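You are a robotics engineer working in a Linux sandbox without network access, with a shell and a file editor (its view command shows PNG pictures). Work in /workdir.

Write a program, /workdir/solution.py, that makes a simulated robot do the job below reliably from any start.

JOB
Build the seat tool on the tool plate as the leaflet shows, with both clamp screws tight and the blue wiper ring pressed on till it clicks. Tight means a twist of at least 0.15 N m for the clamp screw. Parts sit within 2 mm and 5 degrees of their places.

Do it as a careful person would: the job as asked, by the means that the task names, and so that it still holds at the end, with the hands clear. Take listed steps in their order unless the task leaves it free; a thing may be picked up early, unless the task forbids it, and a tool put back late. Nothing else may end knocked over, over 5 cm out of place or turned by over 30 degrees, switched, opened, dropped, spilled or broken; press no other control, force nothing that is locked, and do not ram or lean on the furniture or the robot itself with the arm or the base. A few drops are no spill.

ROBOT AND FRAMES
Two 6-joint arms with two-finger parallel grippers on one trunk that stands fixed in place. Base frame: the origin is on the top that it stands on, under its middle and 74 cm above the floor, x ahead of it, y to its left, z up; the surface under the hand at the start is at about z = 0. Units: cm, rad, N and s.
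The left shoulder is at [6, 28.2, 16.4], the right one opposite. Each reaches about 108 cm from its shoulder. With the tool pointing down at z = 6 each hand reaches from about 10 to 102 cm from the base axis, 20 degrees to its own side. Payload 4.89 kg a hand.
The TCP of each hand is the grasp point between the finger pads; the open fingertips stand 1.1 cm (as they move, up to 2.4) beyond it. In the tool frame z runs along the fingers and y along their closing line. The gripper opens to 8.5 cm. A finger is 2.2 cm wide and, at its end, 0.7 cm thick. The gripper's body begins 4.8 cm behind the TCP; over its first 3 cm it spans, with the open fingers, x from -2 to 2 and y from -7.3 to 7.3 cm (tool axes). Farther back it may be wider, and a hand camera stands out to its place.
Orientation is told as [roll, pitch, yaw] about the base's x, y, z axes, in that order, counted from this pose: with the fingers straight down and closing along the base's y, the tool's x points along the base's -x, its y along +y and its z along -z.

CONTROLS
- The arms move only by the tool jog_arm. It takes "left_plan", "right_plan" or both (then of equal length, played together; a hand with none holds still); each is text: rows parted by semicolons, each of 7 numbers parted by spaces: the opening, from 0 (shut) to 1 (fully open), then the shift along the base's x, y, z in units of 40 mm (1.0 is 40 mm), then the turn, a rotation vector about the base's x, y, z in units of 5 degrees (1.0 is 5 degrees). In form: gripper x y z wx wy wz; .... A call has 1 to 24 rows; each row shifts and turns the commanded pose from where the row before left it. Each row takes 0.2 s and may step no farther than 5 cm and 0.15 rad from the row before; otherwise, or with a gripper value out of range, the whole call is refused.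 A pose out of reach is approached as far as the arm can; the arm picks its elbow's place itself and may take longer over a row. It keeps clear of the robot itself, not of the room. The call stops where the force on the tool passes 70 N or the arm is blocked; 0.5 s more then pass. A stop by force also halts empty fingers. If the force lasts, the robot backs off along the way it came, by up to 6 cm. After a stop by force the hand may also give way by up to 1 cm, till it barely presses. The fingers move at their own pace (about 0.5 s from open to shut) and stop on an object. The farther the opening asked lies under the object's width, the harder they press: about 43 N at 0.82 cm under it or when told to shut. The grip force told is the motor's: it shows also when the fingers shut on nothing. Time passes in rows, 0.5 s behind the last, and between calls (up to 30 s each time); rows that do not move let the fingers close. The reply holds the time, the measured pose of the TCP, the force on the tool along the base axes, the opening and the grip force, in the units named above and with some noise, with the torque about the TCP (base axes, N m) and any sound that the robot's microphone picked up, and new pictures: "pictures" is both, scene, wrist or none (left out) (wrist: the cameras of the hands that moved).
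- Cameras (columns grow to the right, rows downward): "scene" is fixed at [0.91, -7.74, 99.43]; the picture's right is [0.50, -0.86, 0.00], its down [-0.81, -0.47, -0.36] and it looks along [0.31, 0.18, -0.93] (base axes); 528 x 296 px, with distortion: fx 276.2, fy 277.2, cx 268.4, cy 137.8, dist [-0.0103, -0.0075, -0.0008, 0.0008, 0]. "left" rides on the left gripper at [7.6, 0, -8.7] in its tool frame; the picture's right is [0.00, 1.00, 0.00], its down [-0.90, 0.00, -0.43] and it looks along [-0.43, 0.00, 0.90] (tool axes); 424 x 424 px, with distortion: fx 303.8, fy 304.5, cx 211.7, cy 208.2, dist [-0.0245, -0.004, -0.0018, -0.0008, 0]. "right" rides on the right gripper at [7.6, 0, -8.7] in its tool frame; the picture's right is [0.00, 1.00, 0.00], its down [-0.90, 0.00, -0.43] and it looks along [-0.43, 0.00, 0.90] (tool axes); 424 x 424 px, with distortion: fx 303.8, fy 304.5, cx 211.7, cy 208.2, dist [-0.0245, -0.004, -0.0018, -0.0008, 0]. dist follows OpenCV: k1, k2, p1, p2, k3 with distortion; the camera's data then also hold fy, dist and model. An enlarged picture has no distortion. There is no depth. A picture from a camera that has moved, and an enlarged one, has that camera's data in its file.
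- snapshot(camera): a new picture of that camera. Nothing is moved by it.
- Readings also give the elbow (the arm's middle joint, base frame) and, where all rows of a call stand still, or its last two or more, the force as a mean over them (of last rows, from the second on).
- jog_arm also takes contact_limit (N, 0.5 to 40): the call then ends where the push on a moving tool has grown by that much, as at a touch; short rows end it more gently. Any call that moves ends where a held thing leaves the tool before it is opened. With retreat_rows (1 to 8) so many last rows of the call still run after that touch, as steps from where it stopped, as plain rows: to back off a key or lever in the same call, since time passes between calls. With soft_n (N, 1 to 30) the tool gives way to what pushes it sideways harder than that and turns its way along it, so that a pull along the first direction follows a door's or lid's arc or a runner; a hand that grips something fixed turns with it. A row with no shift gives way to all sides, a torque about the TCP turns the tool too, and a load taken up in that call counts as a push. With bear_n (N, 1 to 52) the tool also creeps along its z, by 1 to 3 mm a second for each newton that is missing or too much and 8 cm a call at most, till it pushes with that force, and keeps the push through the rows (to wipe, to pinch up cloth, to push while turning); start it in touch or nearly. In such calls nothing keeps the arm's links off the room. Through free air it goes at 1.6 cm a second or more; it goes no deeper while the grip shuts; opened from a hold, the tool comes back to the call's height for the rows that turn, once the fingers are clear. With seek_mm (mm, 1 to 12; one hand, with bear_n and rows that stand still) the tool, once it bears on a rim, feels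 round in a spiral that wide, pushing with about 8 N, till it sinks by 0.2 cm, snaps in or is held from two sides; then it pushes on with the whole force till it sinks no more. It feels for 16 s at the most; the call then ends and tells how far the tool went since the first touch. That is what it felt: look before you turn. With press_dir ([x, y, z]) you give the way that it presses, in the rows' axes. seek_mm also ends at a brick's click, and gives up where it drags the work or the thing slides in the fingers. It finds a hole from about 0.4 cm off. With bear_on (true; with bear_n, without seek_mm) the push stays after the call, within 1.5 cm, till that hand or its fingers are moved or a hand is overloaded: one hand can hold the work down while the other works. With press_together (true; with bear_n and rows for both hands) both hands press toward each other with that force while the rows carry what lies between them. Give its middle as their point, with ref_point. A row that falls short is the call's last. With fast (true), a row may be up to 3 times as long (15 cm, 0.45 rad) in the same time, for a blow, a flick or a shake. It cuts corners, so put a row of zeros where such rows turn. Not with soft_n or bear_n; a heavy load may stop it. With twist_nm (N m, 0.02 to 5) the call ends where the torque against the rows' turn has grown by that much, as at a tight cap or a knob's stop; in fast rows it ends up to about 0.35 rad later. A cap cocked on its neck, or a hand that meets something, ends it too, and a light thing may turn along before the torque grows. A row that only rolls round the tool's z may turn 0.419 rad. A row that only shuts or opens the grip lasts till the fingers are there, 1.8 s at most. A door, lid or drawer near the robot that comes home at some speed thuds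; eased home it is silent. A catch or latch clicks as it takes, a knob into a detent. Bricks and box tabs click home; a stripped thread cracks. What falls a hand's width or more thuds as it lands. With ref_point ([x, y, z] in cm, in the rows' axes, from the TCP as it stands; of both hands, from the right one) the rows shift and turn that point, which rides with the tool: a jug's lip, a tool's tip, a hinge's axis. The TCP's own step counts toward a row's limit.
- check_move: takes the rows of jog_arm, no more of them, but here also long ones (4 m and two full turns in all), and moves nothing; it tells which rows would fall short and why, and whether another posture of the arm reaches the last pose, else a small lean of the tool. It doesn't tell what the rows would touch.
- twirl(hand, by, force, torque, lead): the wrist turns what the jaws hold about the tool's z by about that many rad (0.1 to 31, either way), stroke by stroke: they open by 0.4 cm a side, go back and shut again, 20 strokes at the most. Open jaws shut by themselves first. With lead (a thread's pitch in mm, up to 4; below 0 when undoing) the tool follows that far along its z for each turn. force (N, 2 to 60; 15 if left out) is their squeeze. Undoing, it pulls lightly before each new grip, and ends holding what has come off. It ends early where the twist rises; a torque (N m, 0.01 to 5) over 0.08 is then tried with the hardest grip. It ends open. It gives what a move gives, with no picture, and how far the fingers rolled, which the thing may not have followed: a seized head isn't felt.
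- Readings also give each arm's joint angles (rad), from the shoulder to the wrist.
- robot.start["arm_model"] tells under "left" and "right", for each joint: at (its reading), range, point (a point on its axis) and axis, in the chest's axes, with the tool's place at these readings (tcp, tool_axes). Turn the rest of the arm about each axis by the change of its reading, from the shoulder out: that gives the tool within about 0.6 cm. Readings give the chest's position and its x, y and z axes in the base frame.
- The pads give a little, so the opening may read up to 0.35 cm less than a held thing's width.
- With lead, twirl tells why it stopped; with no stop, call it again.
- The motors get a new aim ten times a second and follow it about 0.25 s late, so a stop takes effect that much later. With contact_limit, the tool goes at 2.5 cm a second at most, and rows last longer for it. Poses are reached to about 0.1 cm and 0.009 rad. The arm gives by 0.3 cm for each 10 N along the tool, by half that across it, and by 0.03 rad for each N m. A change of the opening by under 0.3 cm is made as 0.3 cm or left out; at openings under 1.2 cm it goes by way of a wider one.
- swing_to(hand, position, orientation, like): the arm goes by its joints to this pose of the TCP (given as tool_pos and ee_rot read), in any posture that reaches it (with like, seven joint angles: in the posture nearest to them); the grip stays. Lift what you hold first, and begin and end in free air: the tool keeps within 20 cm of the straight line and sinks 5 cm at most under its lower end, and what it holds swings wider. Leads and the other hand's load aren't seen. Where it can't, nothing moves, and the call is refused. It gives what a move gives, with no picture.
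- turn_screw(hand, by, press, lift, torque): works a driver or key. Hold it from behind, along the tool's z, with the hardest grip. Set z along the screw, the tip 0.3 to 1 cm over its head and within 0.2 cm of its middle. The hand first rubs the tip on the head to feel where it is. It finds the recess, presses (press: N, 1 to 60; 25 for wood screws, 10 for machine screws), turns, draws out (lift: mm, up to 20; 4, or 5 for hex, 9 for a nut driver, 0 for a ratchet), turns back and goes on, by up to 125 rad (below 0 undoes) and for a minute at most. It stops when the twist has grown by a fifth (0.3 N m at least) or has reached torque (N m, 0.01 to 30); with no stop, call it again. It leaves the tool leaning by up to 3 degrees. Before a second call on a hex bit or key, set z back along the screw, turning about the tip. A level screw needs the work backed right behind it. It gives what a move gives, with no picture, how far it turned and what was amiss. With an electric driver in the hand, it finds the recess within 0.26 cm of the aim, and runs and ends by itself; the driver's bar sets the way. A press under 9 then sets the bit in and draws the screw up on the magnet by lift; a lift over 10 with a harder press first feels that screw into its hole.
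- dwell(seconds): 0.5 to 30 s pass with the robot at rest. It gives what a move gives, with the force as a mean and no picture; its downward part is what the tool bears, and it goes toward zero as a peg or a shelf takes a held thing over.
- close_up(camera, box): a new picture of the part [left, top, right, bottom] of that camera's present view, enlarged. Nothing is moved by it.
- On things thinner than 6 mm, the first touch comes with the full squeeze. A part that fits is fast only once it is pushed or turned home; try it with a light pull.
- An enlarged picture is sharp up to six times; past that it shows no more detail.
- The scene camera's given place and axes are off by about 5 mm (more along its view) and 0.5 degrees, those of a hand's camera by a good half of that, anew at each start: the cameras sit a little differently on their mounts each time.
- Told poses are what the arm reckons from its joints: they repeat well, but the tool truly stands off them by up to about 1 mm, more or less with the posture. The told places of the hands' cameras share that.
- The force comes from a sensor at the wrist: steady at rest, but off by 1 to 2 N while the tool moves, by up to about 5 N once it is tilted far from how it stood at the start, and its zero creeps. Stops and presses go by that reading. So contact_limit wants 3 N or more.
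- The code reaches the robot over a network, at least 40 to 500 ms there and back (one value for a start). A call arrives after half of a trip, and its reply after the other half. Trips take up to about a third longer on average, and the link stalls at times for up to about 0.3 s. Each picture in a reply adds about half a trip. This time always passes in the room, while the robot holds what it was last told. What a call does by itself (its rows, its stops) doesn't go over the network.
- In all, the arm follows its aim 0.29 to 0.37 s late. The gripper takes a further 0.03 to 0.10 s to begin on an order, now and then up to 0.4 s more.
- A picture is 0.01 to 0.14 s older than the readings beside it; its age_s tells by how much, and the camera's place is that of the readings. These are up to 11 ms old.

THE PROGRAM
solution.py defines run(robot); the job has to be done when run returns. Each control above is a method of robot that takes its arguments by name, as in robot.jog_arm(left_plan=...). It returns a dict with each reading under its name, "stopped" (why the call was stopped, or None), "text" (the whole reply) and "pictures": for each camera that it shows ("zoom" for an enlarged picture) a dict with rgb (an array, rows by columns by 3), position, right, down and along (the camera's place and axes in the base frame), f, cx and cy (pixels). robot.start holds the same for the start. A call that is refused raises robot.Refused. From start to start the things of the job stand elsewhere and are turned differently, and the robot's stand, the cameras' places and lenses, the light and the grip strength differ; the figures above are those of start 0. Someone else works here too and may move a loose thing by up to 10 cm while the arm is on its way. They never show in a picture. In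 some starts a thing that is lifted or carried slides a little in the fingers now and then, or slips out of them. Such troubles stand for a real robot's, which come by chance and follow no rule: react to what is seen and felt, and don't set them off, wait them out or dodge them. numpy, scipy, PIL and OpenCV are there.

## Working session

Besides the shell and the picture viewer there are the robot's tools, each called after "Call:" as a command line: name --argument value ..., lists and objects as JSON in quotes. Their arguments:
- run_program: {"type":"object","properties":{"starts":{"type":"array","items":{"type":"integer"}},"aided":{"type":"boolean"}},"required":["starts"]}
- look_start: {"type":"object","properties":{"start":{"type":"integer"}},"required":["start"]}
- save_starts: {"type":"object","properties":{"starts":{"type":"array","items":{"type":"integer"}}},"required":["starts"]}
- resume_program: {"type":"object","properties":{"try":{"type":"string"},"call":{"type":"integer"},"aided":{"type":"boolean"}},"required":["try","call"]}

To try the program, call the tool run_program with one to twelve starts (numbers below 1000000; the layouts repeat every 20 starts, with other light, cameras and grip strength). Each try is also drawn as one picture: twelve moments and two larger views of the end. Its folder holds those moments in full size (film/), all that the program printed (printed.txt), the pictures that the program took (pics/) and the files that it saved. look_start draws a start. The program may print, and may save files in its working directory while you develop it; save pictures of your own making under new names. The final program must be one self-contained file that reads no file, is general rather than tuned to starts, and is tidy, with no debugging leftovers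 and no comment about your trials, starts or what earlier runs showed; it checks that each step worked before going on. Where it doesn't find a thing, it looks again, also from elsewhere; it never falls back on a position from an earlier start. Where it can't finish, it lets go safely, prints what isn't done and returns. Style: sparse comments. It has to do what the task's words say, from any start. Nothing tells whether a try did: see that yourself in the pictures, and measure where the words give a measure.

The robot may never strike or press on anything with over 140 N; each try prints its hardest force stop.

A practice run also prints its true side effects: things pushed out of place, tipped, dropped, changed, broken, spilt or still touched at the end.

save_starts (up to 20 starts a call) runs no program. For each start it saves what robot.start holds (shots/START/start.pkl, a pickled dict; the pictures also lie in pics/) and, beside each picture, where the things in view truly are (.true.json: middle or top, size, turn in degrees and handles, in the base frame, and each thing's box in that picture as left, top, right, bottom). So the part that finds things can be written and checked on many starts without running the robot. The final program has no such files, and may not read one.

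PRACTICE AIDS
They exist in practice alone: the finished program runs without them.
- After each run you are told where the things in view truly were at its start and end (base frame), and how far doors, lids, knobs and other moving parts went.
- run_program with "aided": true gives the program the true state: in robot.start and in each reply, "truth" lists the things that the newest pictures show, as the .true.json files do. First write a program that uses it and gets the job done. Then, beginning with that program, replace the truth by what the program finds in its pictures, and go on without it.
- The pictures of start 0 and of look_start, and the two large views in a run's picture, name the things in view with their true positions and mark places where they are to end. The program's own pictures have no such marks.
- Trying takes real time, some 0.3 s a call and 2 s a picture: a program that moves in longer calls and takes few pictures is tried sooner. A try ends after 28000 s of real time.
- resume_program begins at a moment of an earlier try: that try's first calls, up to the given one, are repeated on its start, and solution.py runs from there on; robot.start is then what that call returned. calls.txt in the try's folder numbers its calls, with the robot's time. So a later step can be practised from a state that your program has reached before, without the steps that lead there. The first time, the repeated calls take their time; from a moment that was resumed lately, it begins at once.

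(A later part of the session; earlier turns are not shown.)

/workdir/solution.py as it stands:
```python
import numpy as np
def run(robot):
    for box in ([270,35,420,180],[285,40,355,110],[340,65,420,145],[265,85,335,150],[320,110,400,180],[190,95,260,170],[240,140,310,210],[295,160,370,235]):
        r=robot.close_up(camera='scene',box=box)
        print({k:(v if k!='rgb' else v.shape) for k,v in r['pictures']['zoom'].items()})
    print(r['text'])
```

View /workdir/all_scene.png

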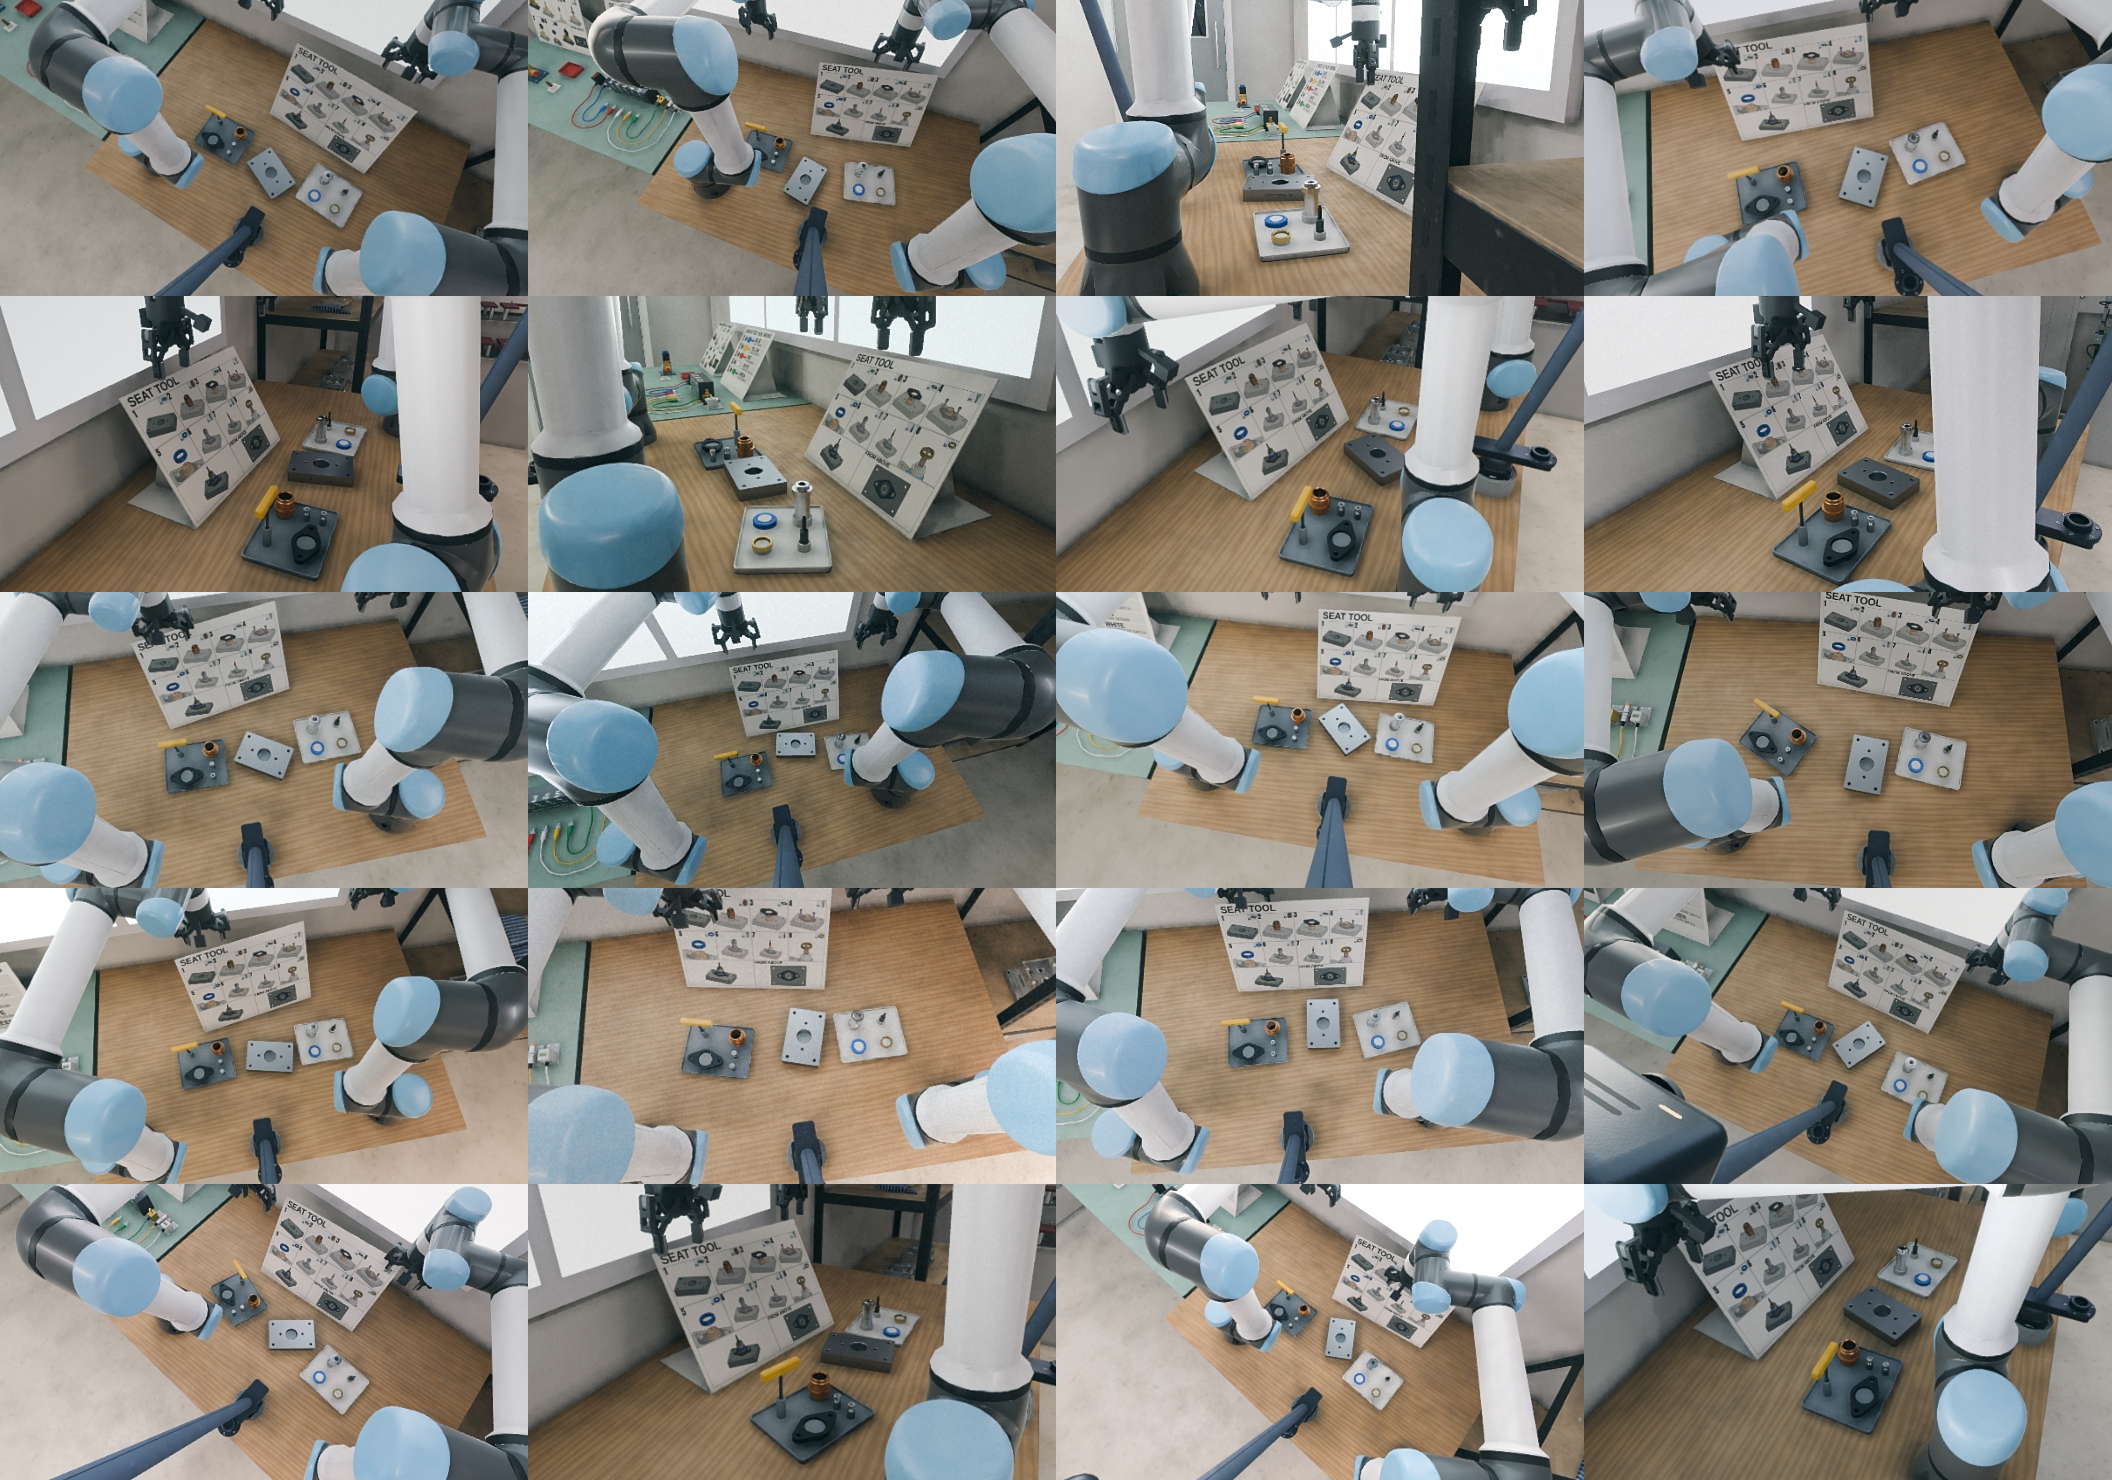

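```bash
cd /workdir; ls -R runs; python3 -c "
from PIL import Image
import glob
f=sorted(glob.glob('runs/002_start0/pics/*zoom*.png'))
W=Image.new('RGB',(528*3,296*3))
for s,x in enumerate(f):
    W.paste(Image.open(x),(528*(s%3),296*(s//3)))
W.save('v.png')
"
python3 -c "
import json,pickle
for s in range(20):
    t={x['name']:x for x in json.load(open(f'shots/{s}/pics/000_scene.true.json'))['things']}
    d=pickle.load(open(f'shots/{s}/start.pkl','rb'))
    g=lambda n:(t[n]['centre'][:2],t[n]['yaw']) if n in t else None
    print(s, d['left_tool_pos'], d['right_tool_pos'], 'P',g('tool plate'),'B',g('bronze guide bush'),'M',g('seat mandrel'),'L',g('seat tool leaflet'), d['arm_model']['left']['point'][0], d['arm_model']['right']['point'][0])
"
```

```text
runs:
002_start0

runs/002_start0:
calls.txt
film
film.png
pics
printed.txt
solution.py

runs/002_start0/film:
00_0s.png
01_0s.png
02_0s.png
03_0s.png
04_0s.png
05_0s.png
06_1s.png
07_1s.png
08_1s.png
09_1s.png
10_1s.png
11_1s.png

runs/002_start0/pics:
000_left.json
000_left.png
000_right.json
000_right.png
000_scene.json
000_scene.png
001_zoom.json
001_zoom.png
002_zoom.json
002_zoom.png
003_zoom.json
003_zoom.png
004_zoom.json
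004_zoom.png
005_zoom.json
005_zoom.png
006_zoom.json
006_zoom.png
007_zoom.json
007_zoom.png
008_zoom.json
008_zoom.png
0 [57.28, 28.37, 32.78] [57.03, -17.27, 34.19] P ([21.0, 3.4], 64.0) B ([28.1, 20.6], -89.0) M ([28.7, -14.3], -95.0) L ([49.6, -5.7], -95.0) [6.0, 42.0, 0.0] [6.0, -42.0, 0.0]
1 [58.87, 42.06, 27.34] [55.57, -7.88, 31.22] P ([17.5, 8.2], 169.0) B ([28.3, 22.9], -87.0) M ([27.8, -10.5], -78.0) L ([51.8, -5.8], -78.0) [6.0, 42.0, 0.0] [6.0, -42.0, 0.0]
2 [54.91, 11.31, 24.83] [56.21, -41.42, 33.83] P ([29.6, -3.7], -10.0) B ([33.5, 10.9], -88.0) M ([33.3, -21.9], -90.0) L ([58.6, -4.1], -78.0) [6.0, 42.0, 0.0] [6.0, -42.0, 0.0]
3 [44.92, 33.62, 32.52] [55.02, -10.95, 29.48] P ([22.2, 3.0], -31.0) B ([28.3, 25.3], -88.0) M ([28.3, -13.3], -82.0) L ([51.6, 15.5], -92.0) [6.0, 42.0, 0.0] [6.0, -42.0, 0.0]
4 [55.65, 7.21, 28.88] [57.57, -53.04, 30.84] P ([25.4, -8.4], -169.0) B ([28.6, 10.8], -90.0) M ([29.2, -23.8], -93.0) L ([51.9, -0.2], -95.0) [6.0, 42.0, 0.0] [6.0, -42.0, 0.0]
5 [53.12, 17.96, 31.79] [52.53, -19.67, 31.17] P ([31.4, 1.1], 88.0) B ([33.6, 15.8], -90.0) M ([34.3, -19.7], -111.0) L ([58.0, -10.6], -88.0) [6.0, 42.0, 0.0] [6.0, -42.0, 0.0]
6 [58.49, 42.12, 27.71] [54.6, -12.83, 30.31] P ([27.2, 3.1], -34.0) B ([33.1, 25.1], -83.0) M ([33.7, -13.9], -90.0) L ([54.0, 6.5], -100.0) [6.0, 42.0, 0.0] [6.0, -42.0, 0.0]
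7 [47.51, 1.23, 28.03] [58.57, -47.15, 29.87] P ([31.7, -9.2], -11.0) B ([33.6, 5.8], -90.0) M ([32.7, -26.4], -84.0) L ([57.8, -13.8], -89.0) [6.0, 42.0, 0.0] [6.0, -42.0, 0.0]
8 [54.46, 13.6, 30.07] [57.14, -44.33, 28.46] P ([28.1, -7.0], -121.0) B ([32.5, 9.1], -91.0) M ([34.7, -23.9], -89.0) L ([56.1, 2.9], -78.0) [6.0, 42.0, 0.0] [6.0, -42.0, 0.0]
9 [56.04, 2.54, 33.88] [51.98, -45.02, 29.9] P ([31.9, -11.0], 77.0) B ([28.6, 5.8], -90.0) M ([28.3, -28.9], -96.0) L ([50.6, -12.6], -90.0) [6.0, 42.0, 0.0] [6.0, -42.0, 0.0]
10 [51.19, 22.94, 30.6] [56.52, -19.07, 28.34] P ([26.2, 0.1], 44.0) B ([28.1, 16.3], -88.0) M ([30.2, -17.0], -93.0) L ([48.7, -8.8], -85.0) [6.0, 42.0, 0.0] [6.0, -42.0, 0.0]
11 [52.98, 44.47, 30.12] [54.46, -13.46, 34.55] P ([26.0, 3.9], -7.0) B ([32.6, 24.6], -120.0) M ([33.7, -11.7], -101.0) L ([58.5, -1.0], -97.0) [6.0, 42.0, 0.0] [6.0, -42.0, 0.0]
12 [55.61, 7.52, 34.83] [64.12, -43.58, 29.41] P ([27.8, -6.1], 77.0) B ([33.5, 11.5], -86.0) M ([34.1, -22.3], -90.0) L ([54.2, -3.1], -80.0) [6.0, 42.0, 0.0] [6.0, -42.0, 0.0]
13 [52.83, 18.91, 30.65] [51.31, -22.61, 31.8] P ([31.2, -4.0], 164.0) B ([33.4, 14.8], -104.0) M ([33.4, -19.0], -90.0) L ([58.8, 6.8], -99.0) [6.0, 42.0, 0.0] [6.0, -42.0, 0.0]
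14 [64.33, 7.38, 24.95] [55.78, -41.02, 27.62] P ([33.9, -10.5], 177.0) B ([33.6, 5.8], -90.0) M ([33.4, -26.5], -80.0) L ([56.7, -4.2], -92.0) [6.0, 42.0, 0.0] [6.0, -42.0, 0.0]
15 [49.88, 25.73, 33.46] [48.86, -27.64, 28.27] P ([23.7, 0.7], 148.0) B ([23.6, 15.8], -90.0) M ([23.0, -18.0], -92.0) L ([49.2, -0.5], -95.0) [6.0, 42.0, 0.0] [6.0, -42.0, 0.0]
16 [47.38, 37.54, 27.2] [54.73, -12.33, 26.27] P ([27.6, 4.5], -49.0) B ([28.2, 23.2], -109.0) M ([29.0, -12.6], -93.0) L ([51.5, 10.3], -86.0) [6.0, 42.0, 0.0] [6.0, -42.0, 0.0]
17 [57.66, 22.41, 30.31] [62.8, -28.92, 25.66] P ([31.4, -4.1], -169.0) B ([32.5, 14.9], -110.0) M ([34.3, -18.3], -90.0) L ([56.9, 1.9], -103.0) [6.0, 42.0, 0.0] [6.0, -42.0, 0.0]
18 [58.95, 41.53, 29.56] [47.45, -1.57, 28.59] P ([29.3, 6.8], 32.0) B ([28.6, 25.8], -90.0) M ([28.5, -9.1], -91.0) L ([54.0, 1.7], -82.0) [6.0, 42.0, 0.0] [6.0, -42.0, 0.0]
19 [55.73, 42.52, 29.48] [55.26, -9.49, 29.1] P ([31.9, 10.6], -18.0) B ([33.6, 25.8], -90.0) M ([33.8, -7.7], -100.0) L ([59.0, 12.1], -96.0) [6.0, 42.0, 0.0] [6.0, -42.0, 0.0]
```

View /workdir/v.png

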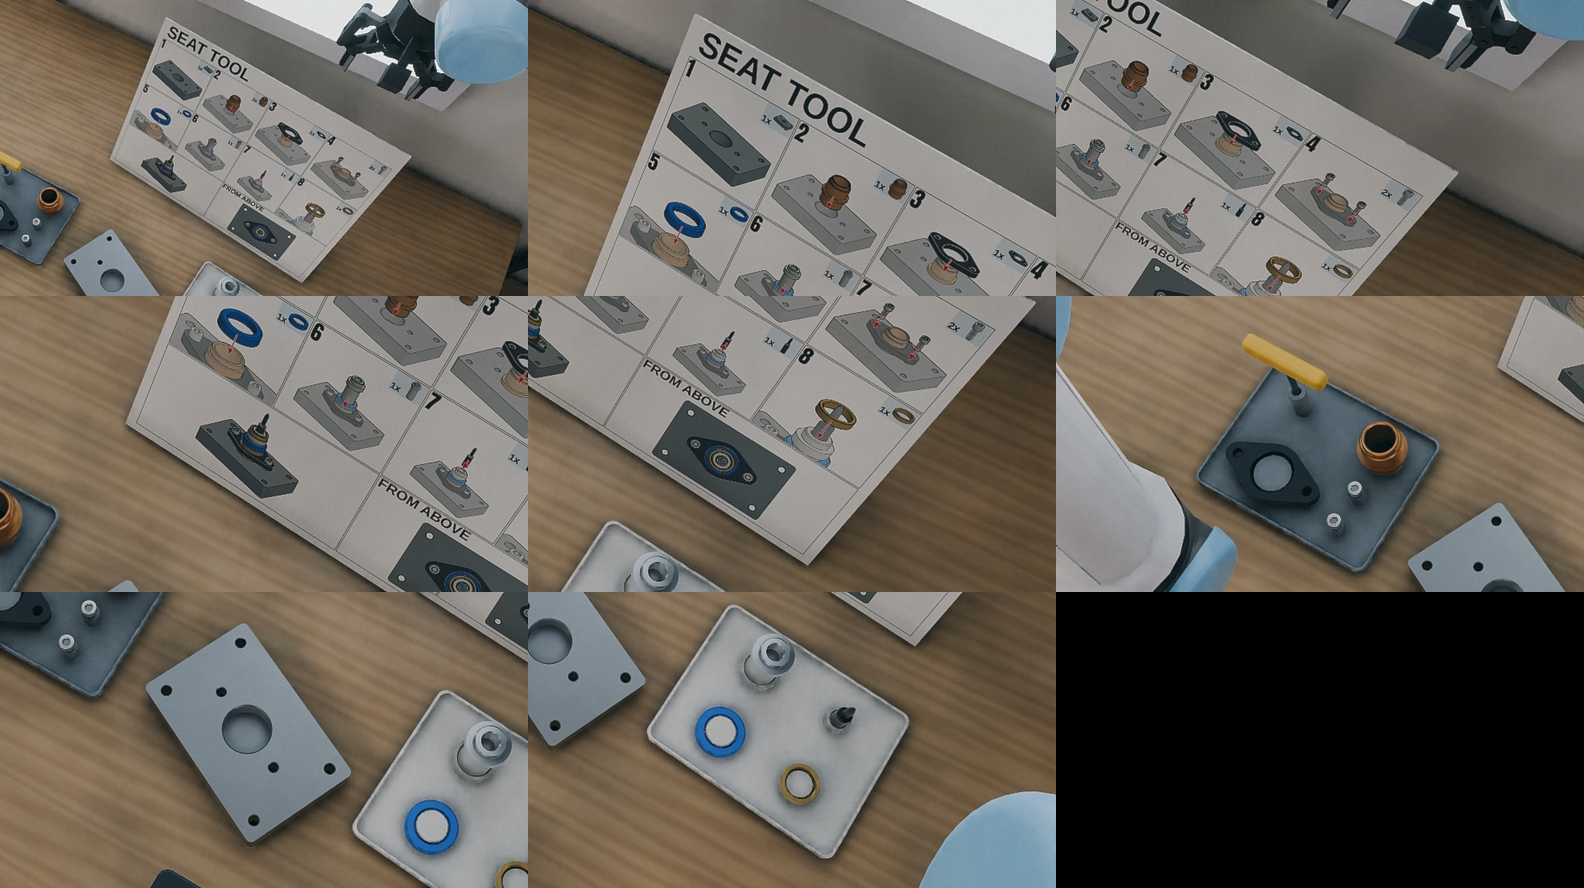

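```bash
mkdir -p /workdir/dev && cd /workdir && cat > dev/base.py <<'E'
import numpy as np, cv2, math, pickle
from scipy.spatial.transform import Rotation as Rot
R0=np.diag([-1.,1,-1])
def ori(yaw=0,pitch=0,roll=0):
    return Rot.from_euler('z',yaw).as_matrix()@Rot.from_euler('xy',[roll,pitch]).as_matrix()@R0
class Bot:
    def __init__(s,robot):
        s.r=robot; s.last=robot.start
        s.grip={h:min(1,s.last[h+'_finger_gap']/8.5) for h in('left','right')}
        s.saved={}
    def pos(s,h): return np.array(s.last[h+'_tool_pos'],float)
    def rot(s,h): return Rot.from_euler('xyz',s.last[h+'_ee_rot']).as_matrix()@R0
    def call(s,name,**k):
        r=getattr(s.r,name)(**k)
        if 'left_tool_pos' in r: s.last=r
        return r
    def rows(s,h,dp,rv,step=4.0,astep=0.14):
        n=max(1,math.ceil(np.linalg.norm(dp)/step),math.ceil(np.linalg.norm(rv)/astep))
        return [[s.grip[h],*(np.array(dp)/n/4),*(np.degrees(rv)/n/5)]]*n
    def jog(s,h,rows,**k):
        for i in range(0,len(rows),24):
            r=s.call('jog_arm',**{h+'_plan':';'.join(' '.join('%.5f'%v for v in x) for x in rows[i:i+24])},**k)
            if r['stopped']: print('STOP',r['stopped']); break
        return r
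    def go(s,h,p=None,R=None,step=4.0,**k):
        dp=np.zeros(3) if p is None else np.array(p,float)-s.pos(h)
        rv=np.zeros(3) if R is None else Rot.from_matrix(R@s.rot(h).T).as_rotvec()
        return s.jog(h,s.rows(h,dp,rv,step),**k)
    def opening(s,h,w,**k):
        s.grip[h]=min(1,w/8.5)
        return s.jog(h,[[s.grip[h],0,0,0,0,0,0]],**k)
    def show(s,h,tag=''):
        l=s.last
        print(tag,'t',l['time'],*[l.get(h+k) for k in('_tool_pos','_ee_rot','_wrist_force','_moment','_finger_gap','_grasp_force','_joint angles')])
    def snap(s,h): return s.r.snapshot(camera=h)['pictures'][h]
    def zoom(s,h,box): return s.r.close_up(camera=h,box=[int(round(v)) for v in box])['pictures']['zoom']
    def zoom_at(s,h,pic,P,half):
        u,v=project(pic,P)
        r=max(35,half*pic['f']/np.dot(np.array(P)-pic['position'],pic['along']))
        return s.zoom(h,[max(0,u-r),max(0,v-r),min(424,u+r),min(424,v+r)])
def project(pic,P):
    d=np.array(P,float)-pic['position']
    z=d@pic['along']
    return np.stack([pic['cx']+pic['f']*(d@pic['right'])/z,pic['cy']+pic.get('fy',pic['f'])*(d@pic['down'])/z],-1)
CAM=np.array([7.6,0,-8.7]); LOOK=np.array([-0.43,0,0.903])
def tcp_for(P,R,dist):
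    return np.array(P,float)-R@(CAM+LOOK*dist)
E
cat > dev/e1.py <<'E'
def run(robot):
    b=Bot(robot)
    print([t['name'] for t in robot.start['truth']] if isinstance(robot.start['truth'],list) else robot.start['truth'])
    h='right'
    r=b.go(h,[30,-7,36]); print(r['text'])
    R=ori(-0.09,-0.55)
    r=b.go(h,tcp_for([47,-5.5,13],R,34),R); b.show(h)
    b.snap(h)
    for j in range(3):
        for i in range(4):
            b.zoom(h,[15+i*97,75+j*85,15+i*97+105,75+j*85+105])
    r=b.go(h,[20,-17,30]); b.show(h)
    for P,yaw,pitch,d in (([25,-18,2],0,0.0,24),([25,-18,2],0,-0.6,26),([25,-18,2],0,0.44,24)):
        R=ori(yaw,pitch)
        b.go(h,tcp_for(P,R,d),R); b.show(h)
        pic=b.snap(h)
        for Q,hf in (([28.7,-14.3,4.4],5),([28.1,-22.3,3.6],4),([21.3,-21.7,1.6],3),([22,-13.8,1],3)):
            b.zoom_at(h,pic,Q,hf)
    for P,yaw,pitch,d in (([21,3.4,2.8],0.8,0.44,24),([21,3.4,2.8],0.8,-0.3,24)):
        R=ori(yaw,pitch)
        b.go(h,tcp_for(P,R,d),R); b.show(h)
        pic=b.snap(h)
        b.zoom_at(h,pic,P,4.5)
    b.go(h,b.pos(h)+[0,0,14]); b.show(h)
    b.go('left',[50,55,36])
    for P,yaw,pitch,d in (([24.5,25.8,3],1.2,0.44,30),([24.5,25.8,3],1.2,-0.6,30)):
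        R=ori(yaw,pitch)
        b.go(h,tcp_for(P,R,d),R); b.show(h)
        pic=b.snap(h)
        for Q,hf in (([28.1,20.6,3],4),([21,28.5,1.8],6),([21.5,20.5,2],3.5),([28.4,30.2,6.2],7)):
            b.zoom_at(h,pic,Q,hf)
E
cat dev/base.py dev/e1.py > solution.py
cat > dev/sheet.py <<'E'
import sys,glob
from PIL import Image,ImageDraw
def sheet(files,cols,out='v.png',size=None):
    ims=[Image.open(f).convert('RGB') for f in files]
    w=size or max(i.width for i in ims); h=size or max(i.height for i in ims)
    W=Image.new('RGB',(w*cols,h*((len(ims)+cols-1)//cols)))
    for k,(i,f) in enumerate(zip(ims,files)):
        if size: i.thumbnail((w,h))
        ImageDraw.Draw(i).text((3,3),f.split('/')[-1][:-4],fill=(255,0,255))
        W.paste(i,(w*(k%cols),h*(k//cols)))
    W.save(out)
if __name__=='__main__':
    out,cols,run=sys.argv[1],int(sys.argv[2]),sys.argv[3]
    fs=sorted(glob.glob(f'runs/{run}*/pics/*.png'))
    sel=[]
    for a in sys.argv[4:]:
        lo,hi=(a.split('-')+[a])[:2] if '-' in a else (a,a)
        sel+=[f for f in fs if int(lo)<=int(f.split('/')[-1].split('_')[0])<=int(hi)]
    sheet(sel,cols,out)
E
```

```text
(no output)
```

Call:
run_program --starts '[0]' --aided true

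```text
start 0: the program ran to its end; ended at 26 s after 54 calls; force stops 0; side effects: none; picture: runs/003_start0/film.png
truly, at the start (base frame, cm): tool plate middle [21.0, 3.4, 1.4], turned 64.0 degrees; bronze guide bush middle [28.1, 20.6, 3.0], turned -89.0 degrees; oval clamp middle [21.0, 28.5, 1.8], turned -89.0 degrees; seat mandrel middle [28.7, -14.3, 4.4], turned -95.0 degrees; brass setting ring middle [21.3, -21.7, 1.6], turned -95.0 degrees; blue wiper ring middle [22.0, -13.8, 1.0], turned -95.0 degrees; seat tool leaflet middle [49.6, -5.7, 13.3], turned -95.0 degrees; yellow hex key middle [28.4, 30.2, 6.2], turned -89.0 degrees
truly, at the end (base frame, cm): tool plate middle [21.0, 3.4, 1.4], turned 64.0 degrees; bronze guide bush middle [28.1, 20.6, 3.0], turned -89.0 degrees; oval clamp middle [21.0, 28.5, 1.8], turned -89.0 degrees; seat mandrel middle [28.7, -14.3, 4.4], turned -95.0 degrees; brass setting ring middle [21.3, -21.7, 1.6], turned -95.0 degrees; clamp screw middle [23.3, 20.5, 2.0], turned -89.0 degrees; clamp screw middle [19.7, 20.5, 2.0], turned -89.0 degrees; blue wiper ring middle [22.0, -13.8, 1.0], turned -95.0 degrees; yellow hex key middle [28.4, 30.2, 6.2], turned -89.0 degrees; bush tray middle [24.4, 25.8, 2.4], turned -89.0 degrees; seat tool leaflet middle [49.6, -5.7, 13.3], turned -95.0 degrees; mandrel tray middle [25.0, -18.0, 1.0], turned -95.0 degrees
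['tool plate', 'bronze guide bush', 'oval clamp', 'seat mandrel', 'brass setting ring', 'blue wiper ring', 'seat tool leaflet', 'yellow hex key']
time: 2.2
left_tool_pos: [57.28, 28.36, 32.77]
left_ee_rot: [0.0, 0.0, -0.002]
left_wrist_force: [0.1, 0.0, 0.0]
left_moment: [0.01, 0.02, 0.0]
left_finger_gap: 8.53
left_grasp_force: 0.0
left_joint angles: [0.003, 0.052, 0.0, 1.567, 1.62, 1.571, 0.003]
left_elbow: [8.22, 41.3, 58.8]
right_tool_pos: [29.92, -7.04, 36.02]
right_ee_rot: [-0.002, -0.004, -0.001]
right_wrist_force: [-0.3, -0.1, 0.1]
right_moment: [0.03, -0.04, 0.01]
right_finger_gap: 8.53
right_grasp_force: 0.2
right_joint angles: [0.651, -0.211, 0.0, 1.724, 1.515, 1.574, 0.653]
right_elbow: [-1.49, -46.9, 57.99]
right joints allow a turn about the tool's z of: [2.269, -3.665]
chest position: [-0.0, -0.01, 16.4]
chest axes: [[1.0, 0.0, 0.0], [0.0, 1.0, 0.0], [0.0, 0.0, 1.0]]
 t 3.7 [29.72, -3.88, 28.16] [0.002, -0.543, -0.091] [-1.1, -0.2, -0.7] [0.01, -0.15, 0.0] 8.53 0.1 [0.956, -0.197, 0.0, 2.082, 2.18, 2.033, 0.977]
 t 7.1 [19.94, -16.99, 29.88] [0.005, -0.548, -0.089] [0.2, 0.5, -1.7] [-0.08, -0.07, -0.08] 8.53 0.0 [0.977, -0.67, 0.0, 2.293, 1.915, 2.042, 0.995]
 t 8.7 [22.29, -17.97, 15.03] [-0.001, 0.002, -0.002] [-0.7, 0.7, 0.2] [-0.09, -0.13, 0.01] 8.53 0.1 [0.496, -0.508, 0.0, 2.452, 1.941, 1.573, 0.499]
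 t 10.9 [13.73, -18.08, 12.19] [-0.005, -0.599, 0.002] [0.1, 0.8, -0.3] [-0.12, 0.04, -0.13] 8.53 0.1 [1.241, -0.494, 0.0, 2.716, 2.435, 2.135, 1.178]
 t 13.8 [28.04, -17.93, 14.9] [0.004, 0.438, 0.0] [-1.4, 1.1, 0.4] [-0.14, -0.25, 0.05] 8.53 0.0 [0.3, -0.147, 0.0, 2.182, 1.614, 1.442, 0.272]
 t 16.5 [23.07, 5.56, 15.67] [-0.007, 0.442, 0.799] [-0.6, 0.0, 0.5] [0.03, -0.14, 0.01] 8.53 0.1 [0.934, 0.319, 0.0, 1.642, 1.522, 1.52, 0.12]
 t 18.6 [16.61, -1.2, 14.44] [0.004, -0.302, 0.799] [-0.6, 0.7, -1.3] [-0.07, -0.1, -0.05] 8.53 0.0 [1.033, -0.175, 0.0, 2.391, 2.512, 1.637, 0.223]
 t 20.3 [16.55, -1.28, 28.38] [0.004, -0.302, 0.799] [-0.2, 0.3, -0.6] [-0.03, -0.04, -0.05] 8.53 0.1 [1.033, -0.351, 0.0, 2.121, 2.065, 1.637, 0.223]
 t 24.4 [22.95, 19.8, 23.84] [-0.028, 0.222, 1.079] [-0.3, -0.1, -0.1] [0.0, -0.06, 0.02] 8.53 0.1 [1.101, 0.475, 0.0, 1.213, 1.464, 1.593, 0.021]
 t 25.9 [22.88, 19.72, 23.76] [-0.033, 0.213, 1.077] [-0.2, -0.1, 0.6] [0.03, -0.05, 0.01] 8.53 0.1 [1.103, 0.468, 0.0, 1.227, 1.48, 1.597, 0.024]
```

```bash
cd /workdir; tail -22 runs/003_start0/calls.txt | cut -c1-250; ls runs/003_start0/pics/*.png | wc -l; python3 dev/sheet.py v.png 4 003 2-13; python3 dev/sheet.py v2.png 5 003 14-28;  python3 dev/sheet.py v3.png 5 003 29-45
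```

```text
33 14.2 s close_up
34 14.3 s close_up
35 16.5 s jog_arm
36 16.6 s snapshot
37 16.7 s close_up
38 18.6 s jog_arm
39 18.7 s snapshot
40 18.8 s close_up
41 20.3 s jog_arm
42 22.4 s jog_arm
43 24.4 s jog_arm
44 24.5 s snapshot
45 24.6 s close_up
46 24.8 s close_up
47 24.9 s close_up
48 25.0 s close_up
49 25.9 s jog_arm
50 26.0 s snapshot
51 26.1 s close_up
52 26.2 s close_up
53 26.3 s close_up
54 26.4 s close_up
45
```

View /workdir/v.png

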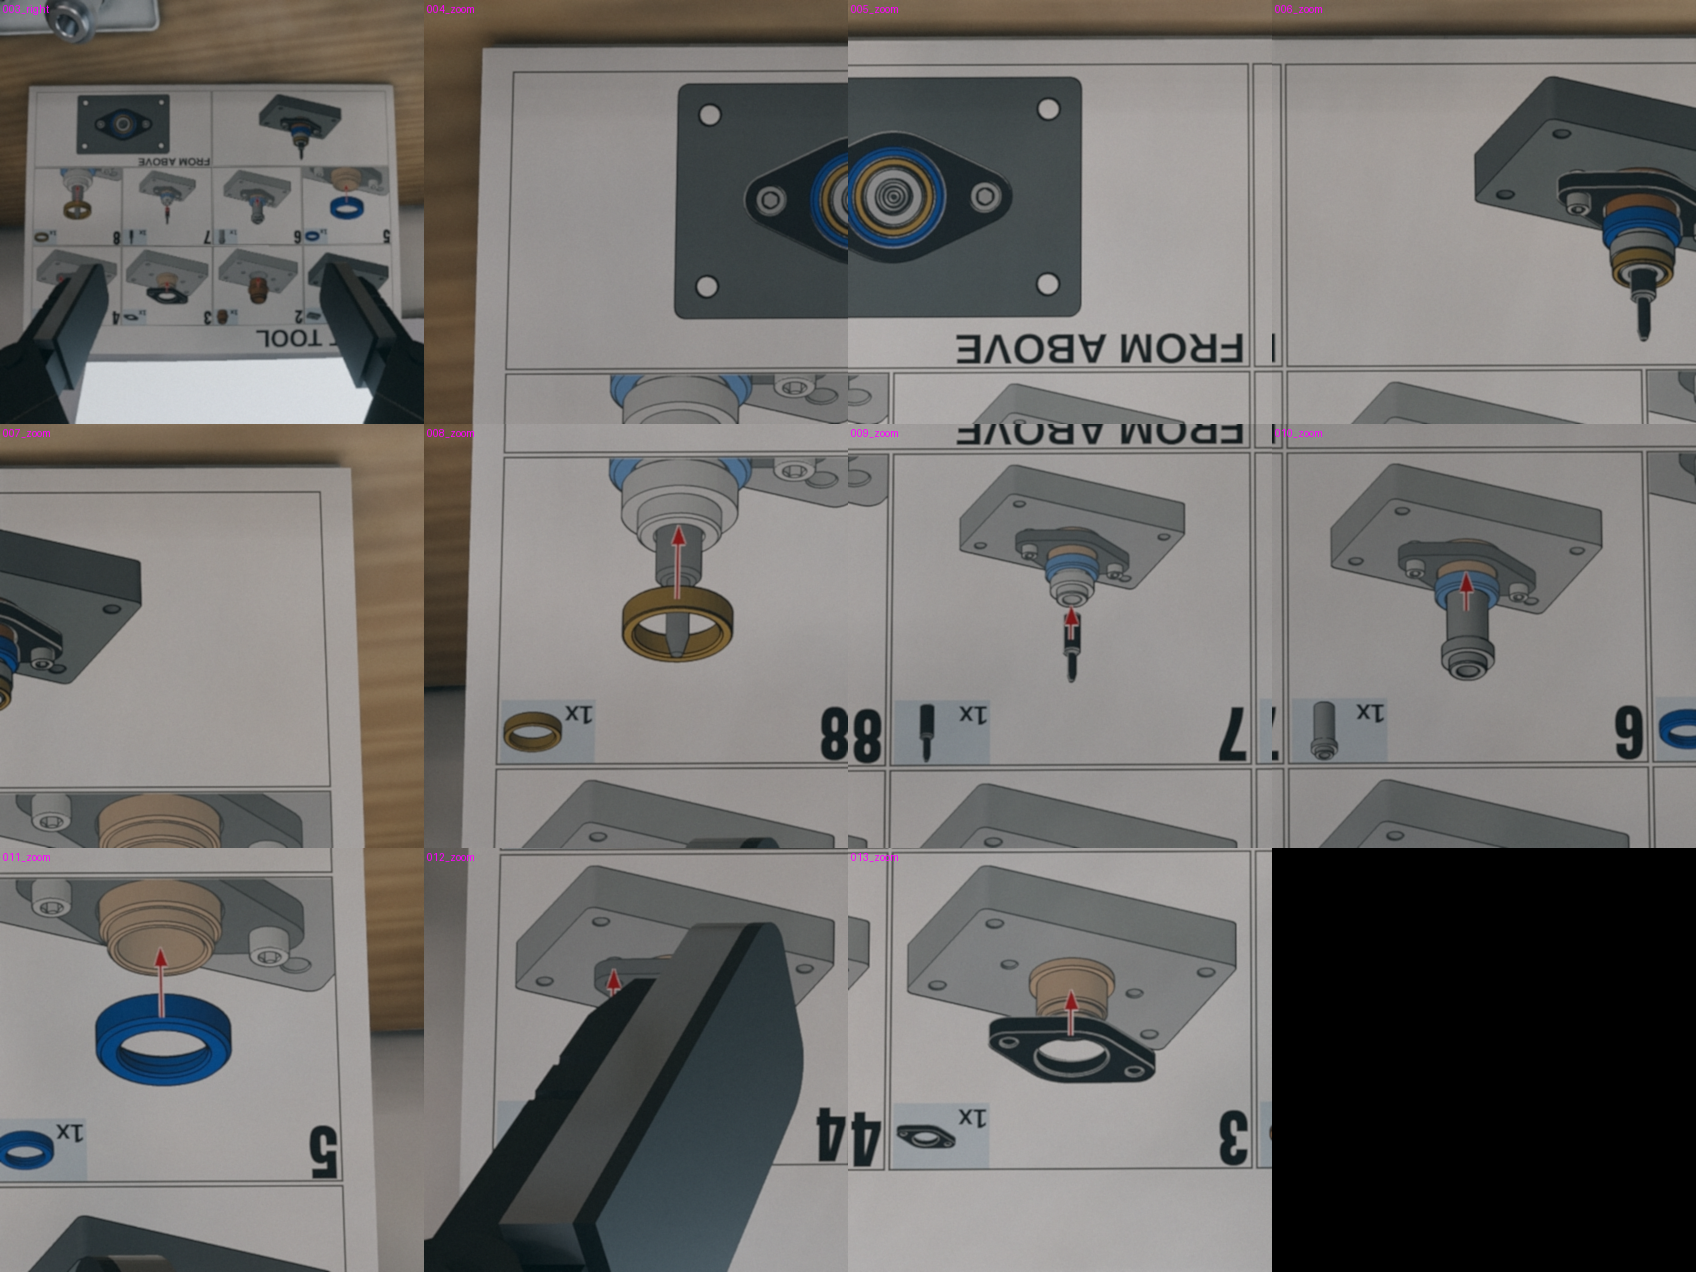

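View /workdir/v2.png

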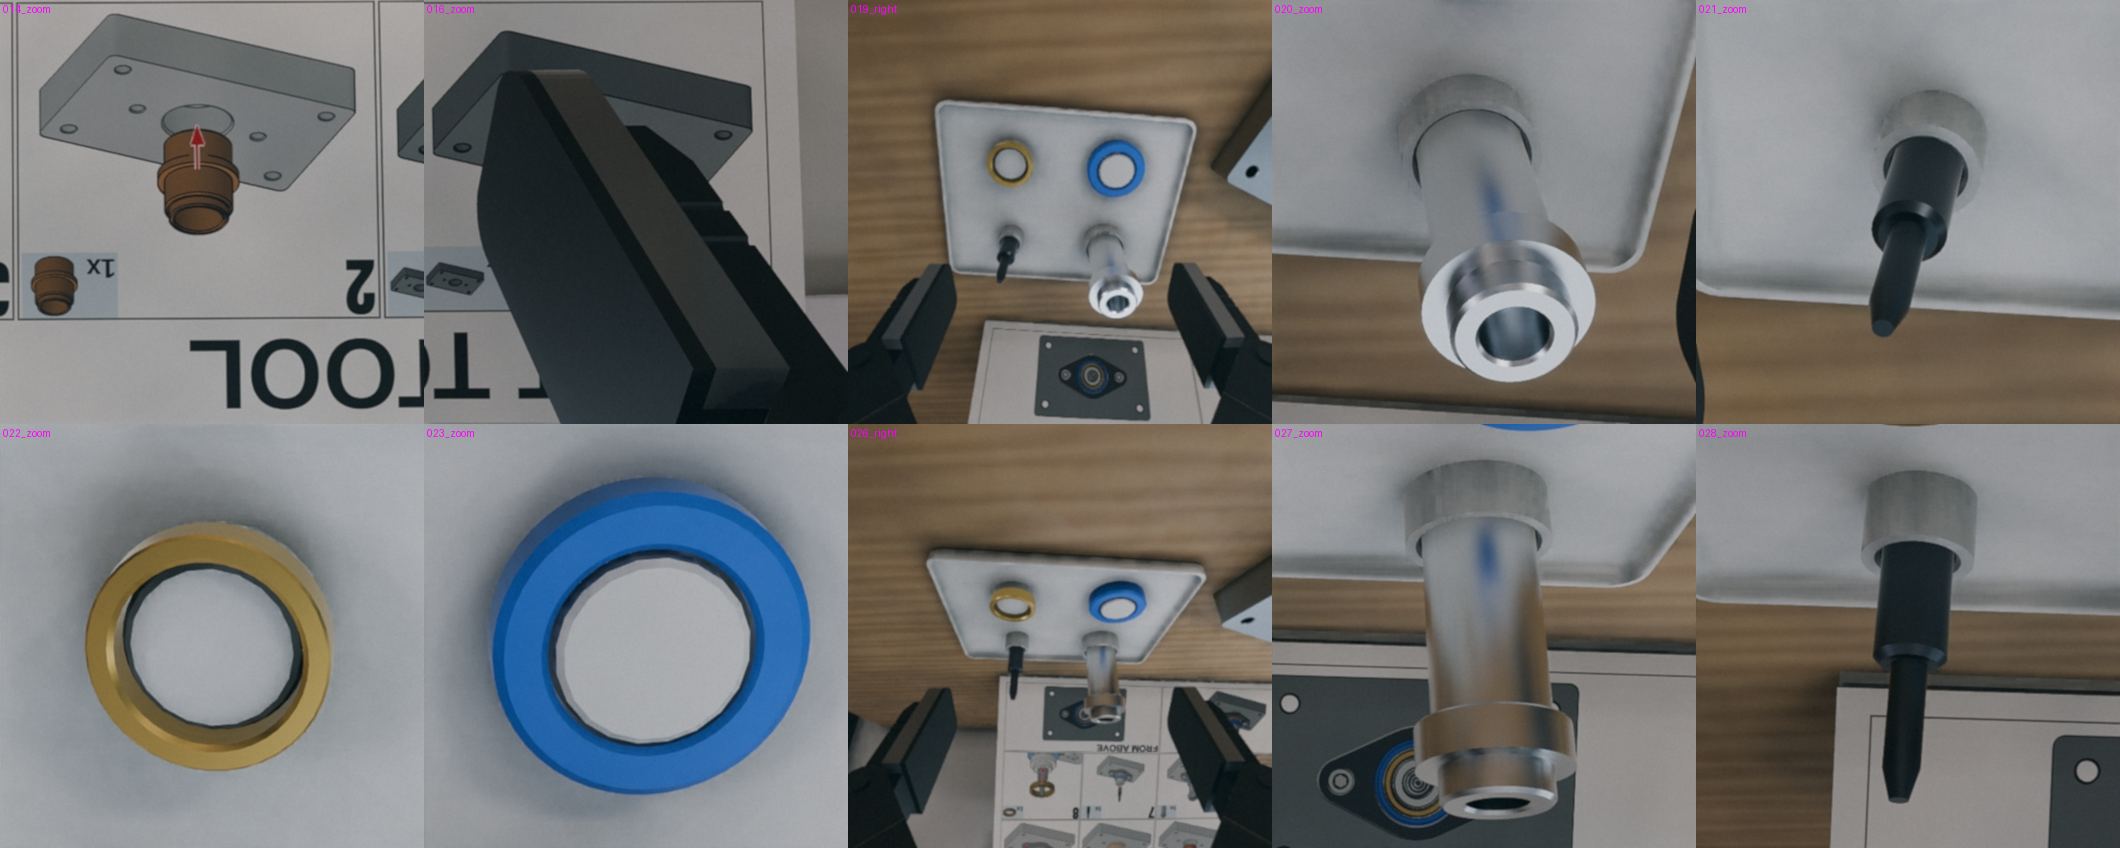

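View /workdir/v3.png

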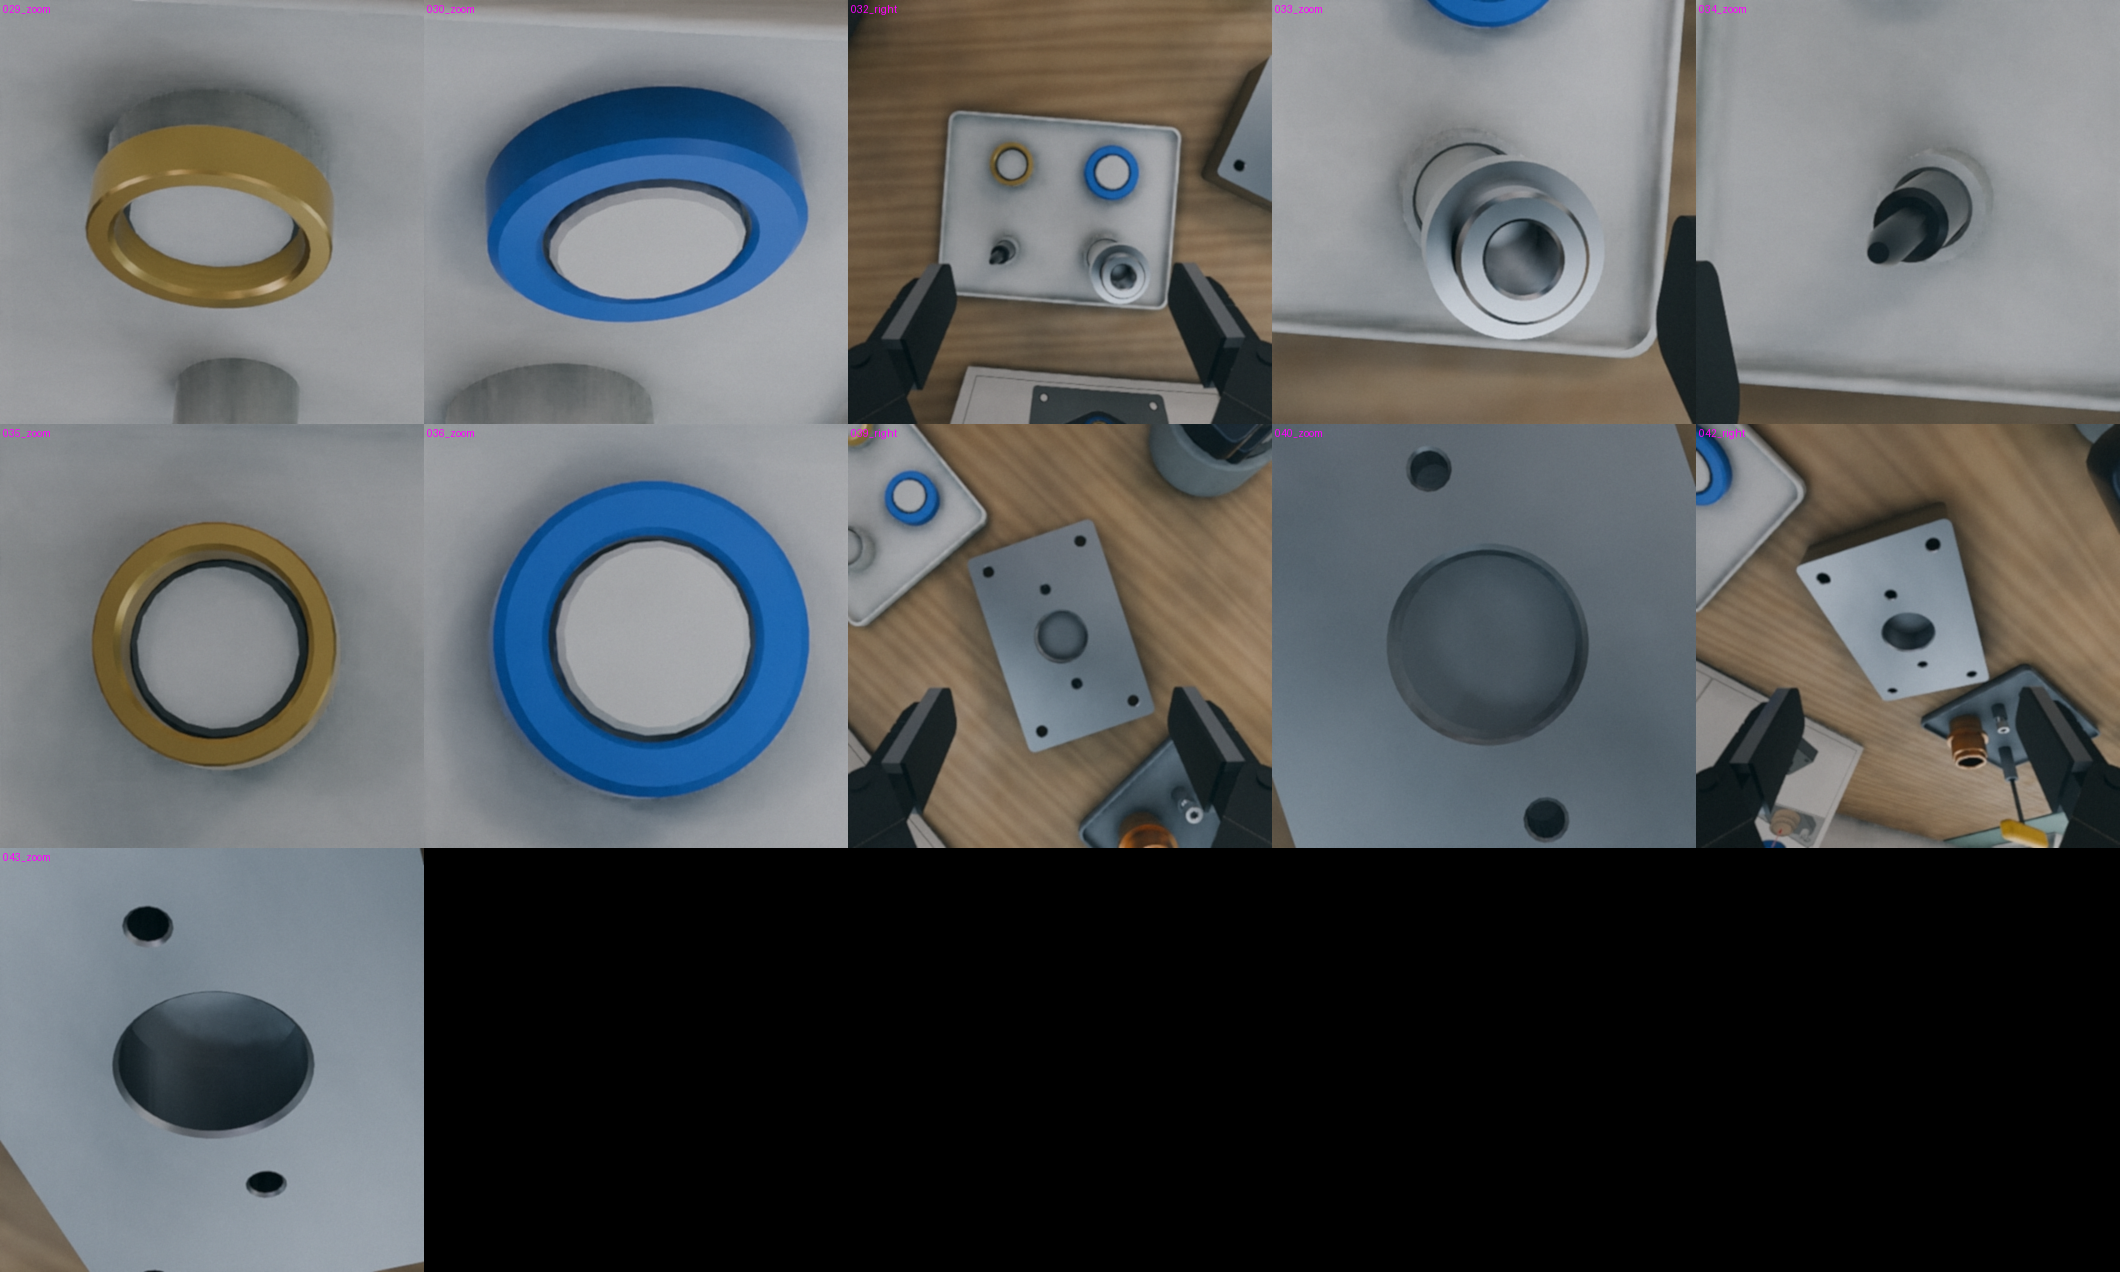

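```bash
cd /workdir; cat > dev/e1.py <<'E'
def run(robot):
    b=Bot(robot)
    try:
        import os; print(os.getcwd(), os.listdir('.'), os.path.exists('/workdir/dev/base.py'))
    except Exception as e: print(e)
    h='left'
    r=b.go(h,[30,25,36]); 
    for P,yaw,pitch,d in (([24.5,25.8,3],0,0.44,30),([24.5,25.8,3],-0.0,0,28),([24.5,25.8,3],-0.8,-0.5,30)):
        R=ori(yaw,pitch)
        r=b.go(h,tcp_for(P,R,d),R); b.show(h); print(tcp_for(P,R,d)); print([l for l in r['text'].split('\n') if not l.startswith(('left_','right_','chest'))], r.keys())
        pic=b.snap(h)
        for Q,hf in (([28.1,20.6,3],4),([21,28.5,1.8],6),([21.5,20.5,2],3.5),([28.4,30.2,6.2],7)):
            b.zoom_at(h,pic,Q,hf)
    print(robot.snapshot(camera=h).get('truth'))
E
cat dev/base.py dev/e1.py > solution.py
```

```text
(no output)
```

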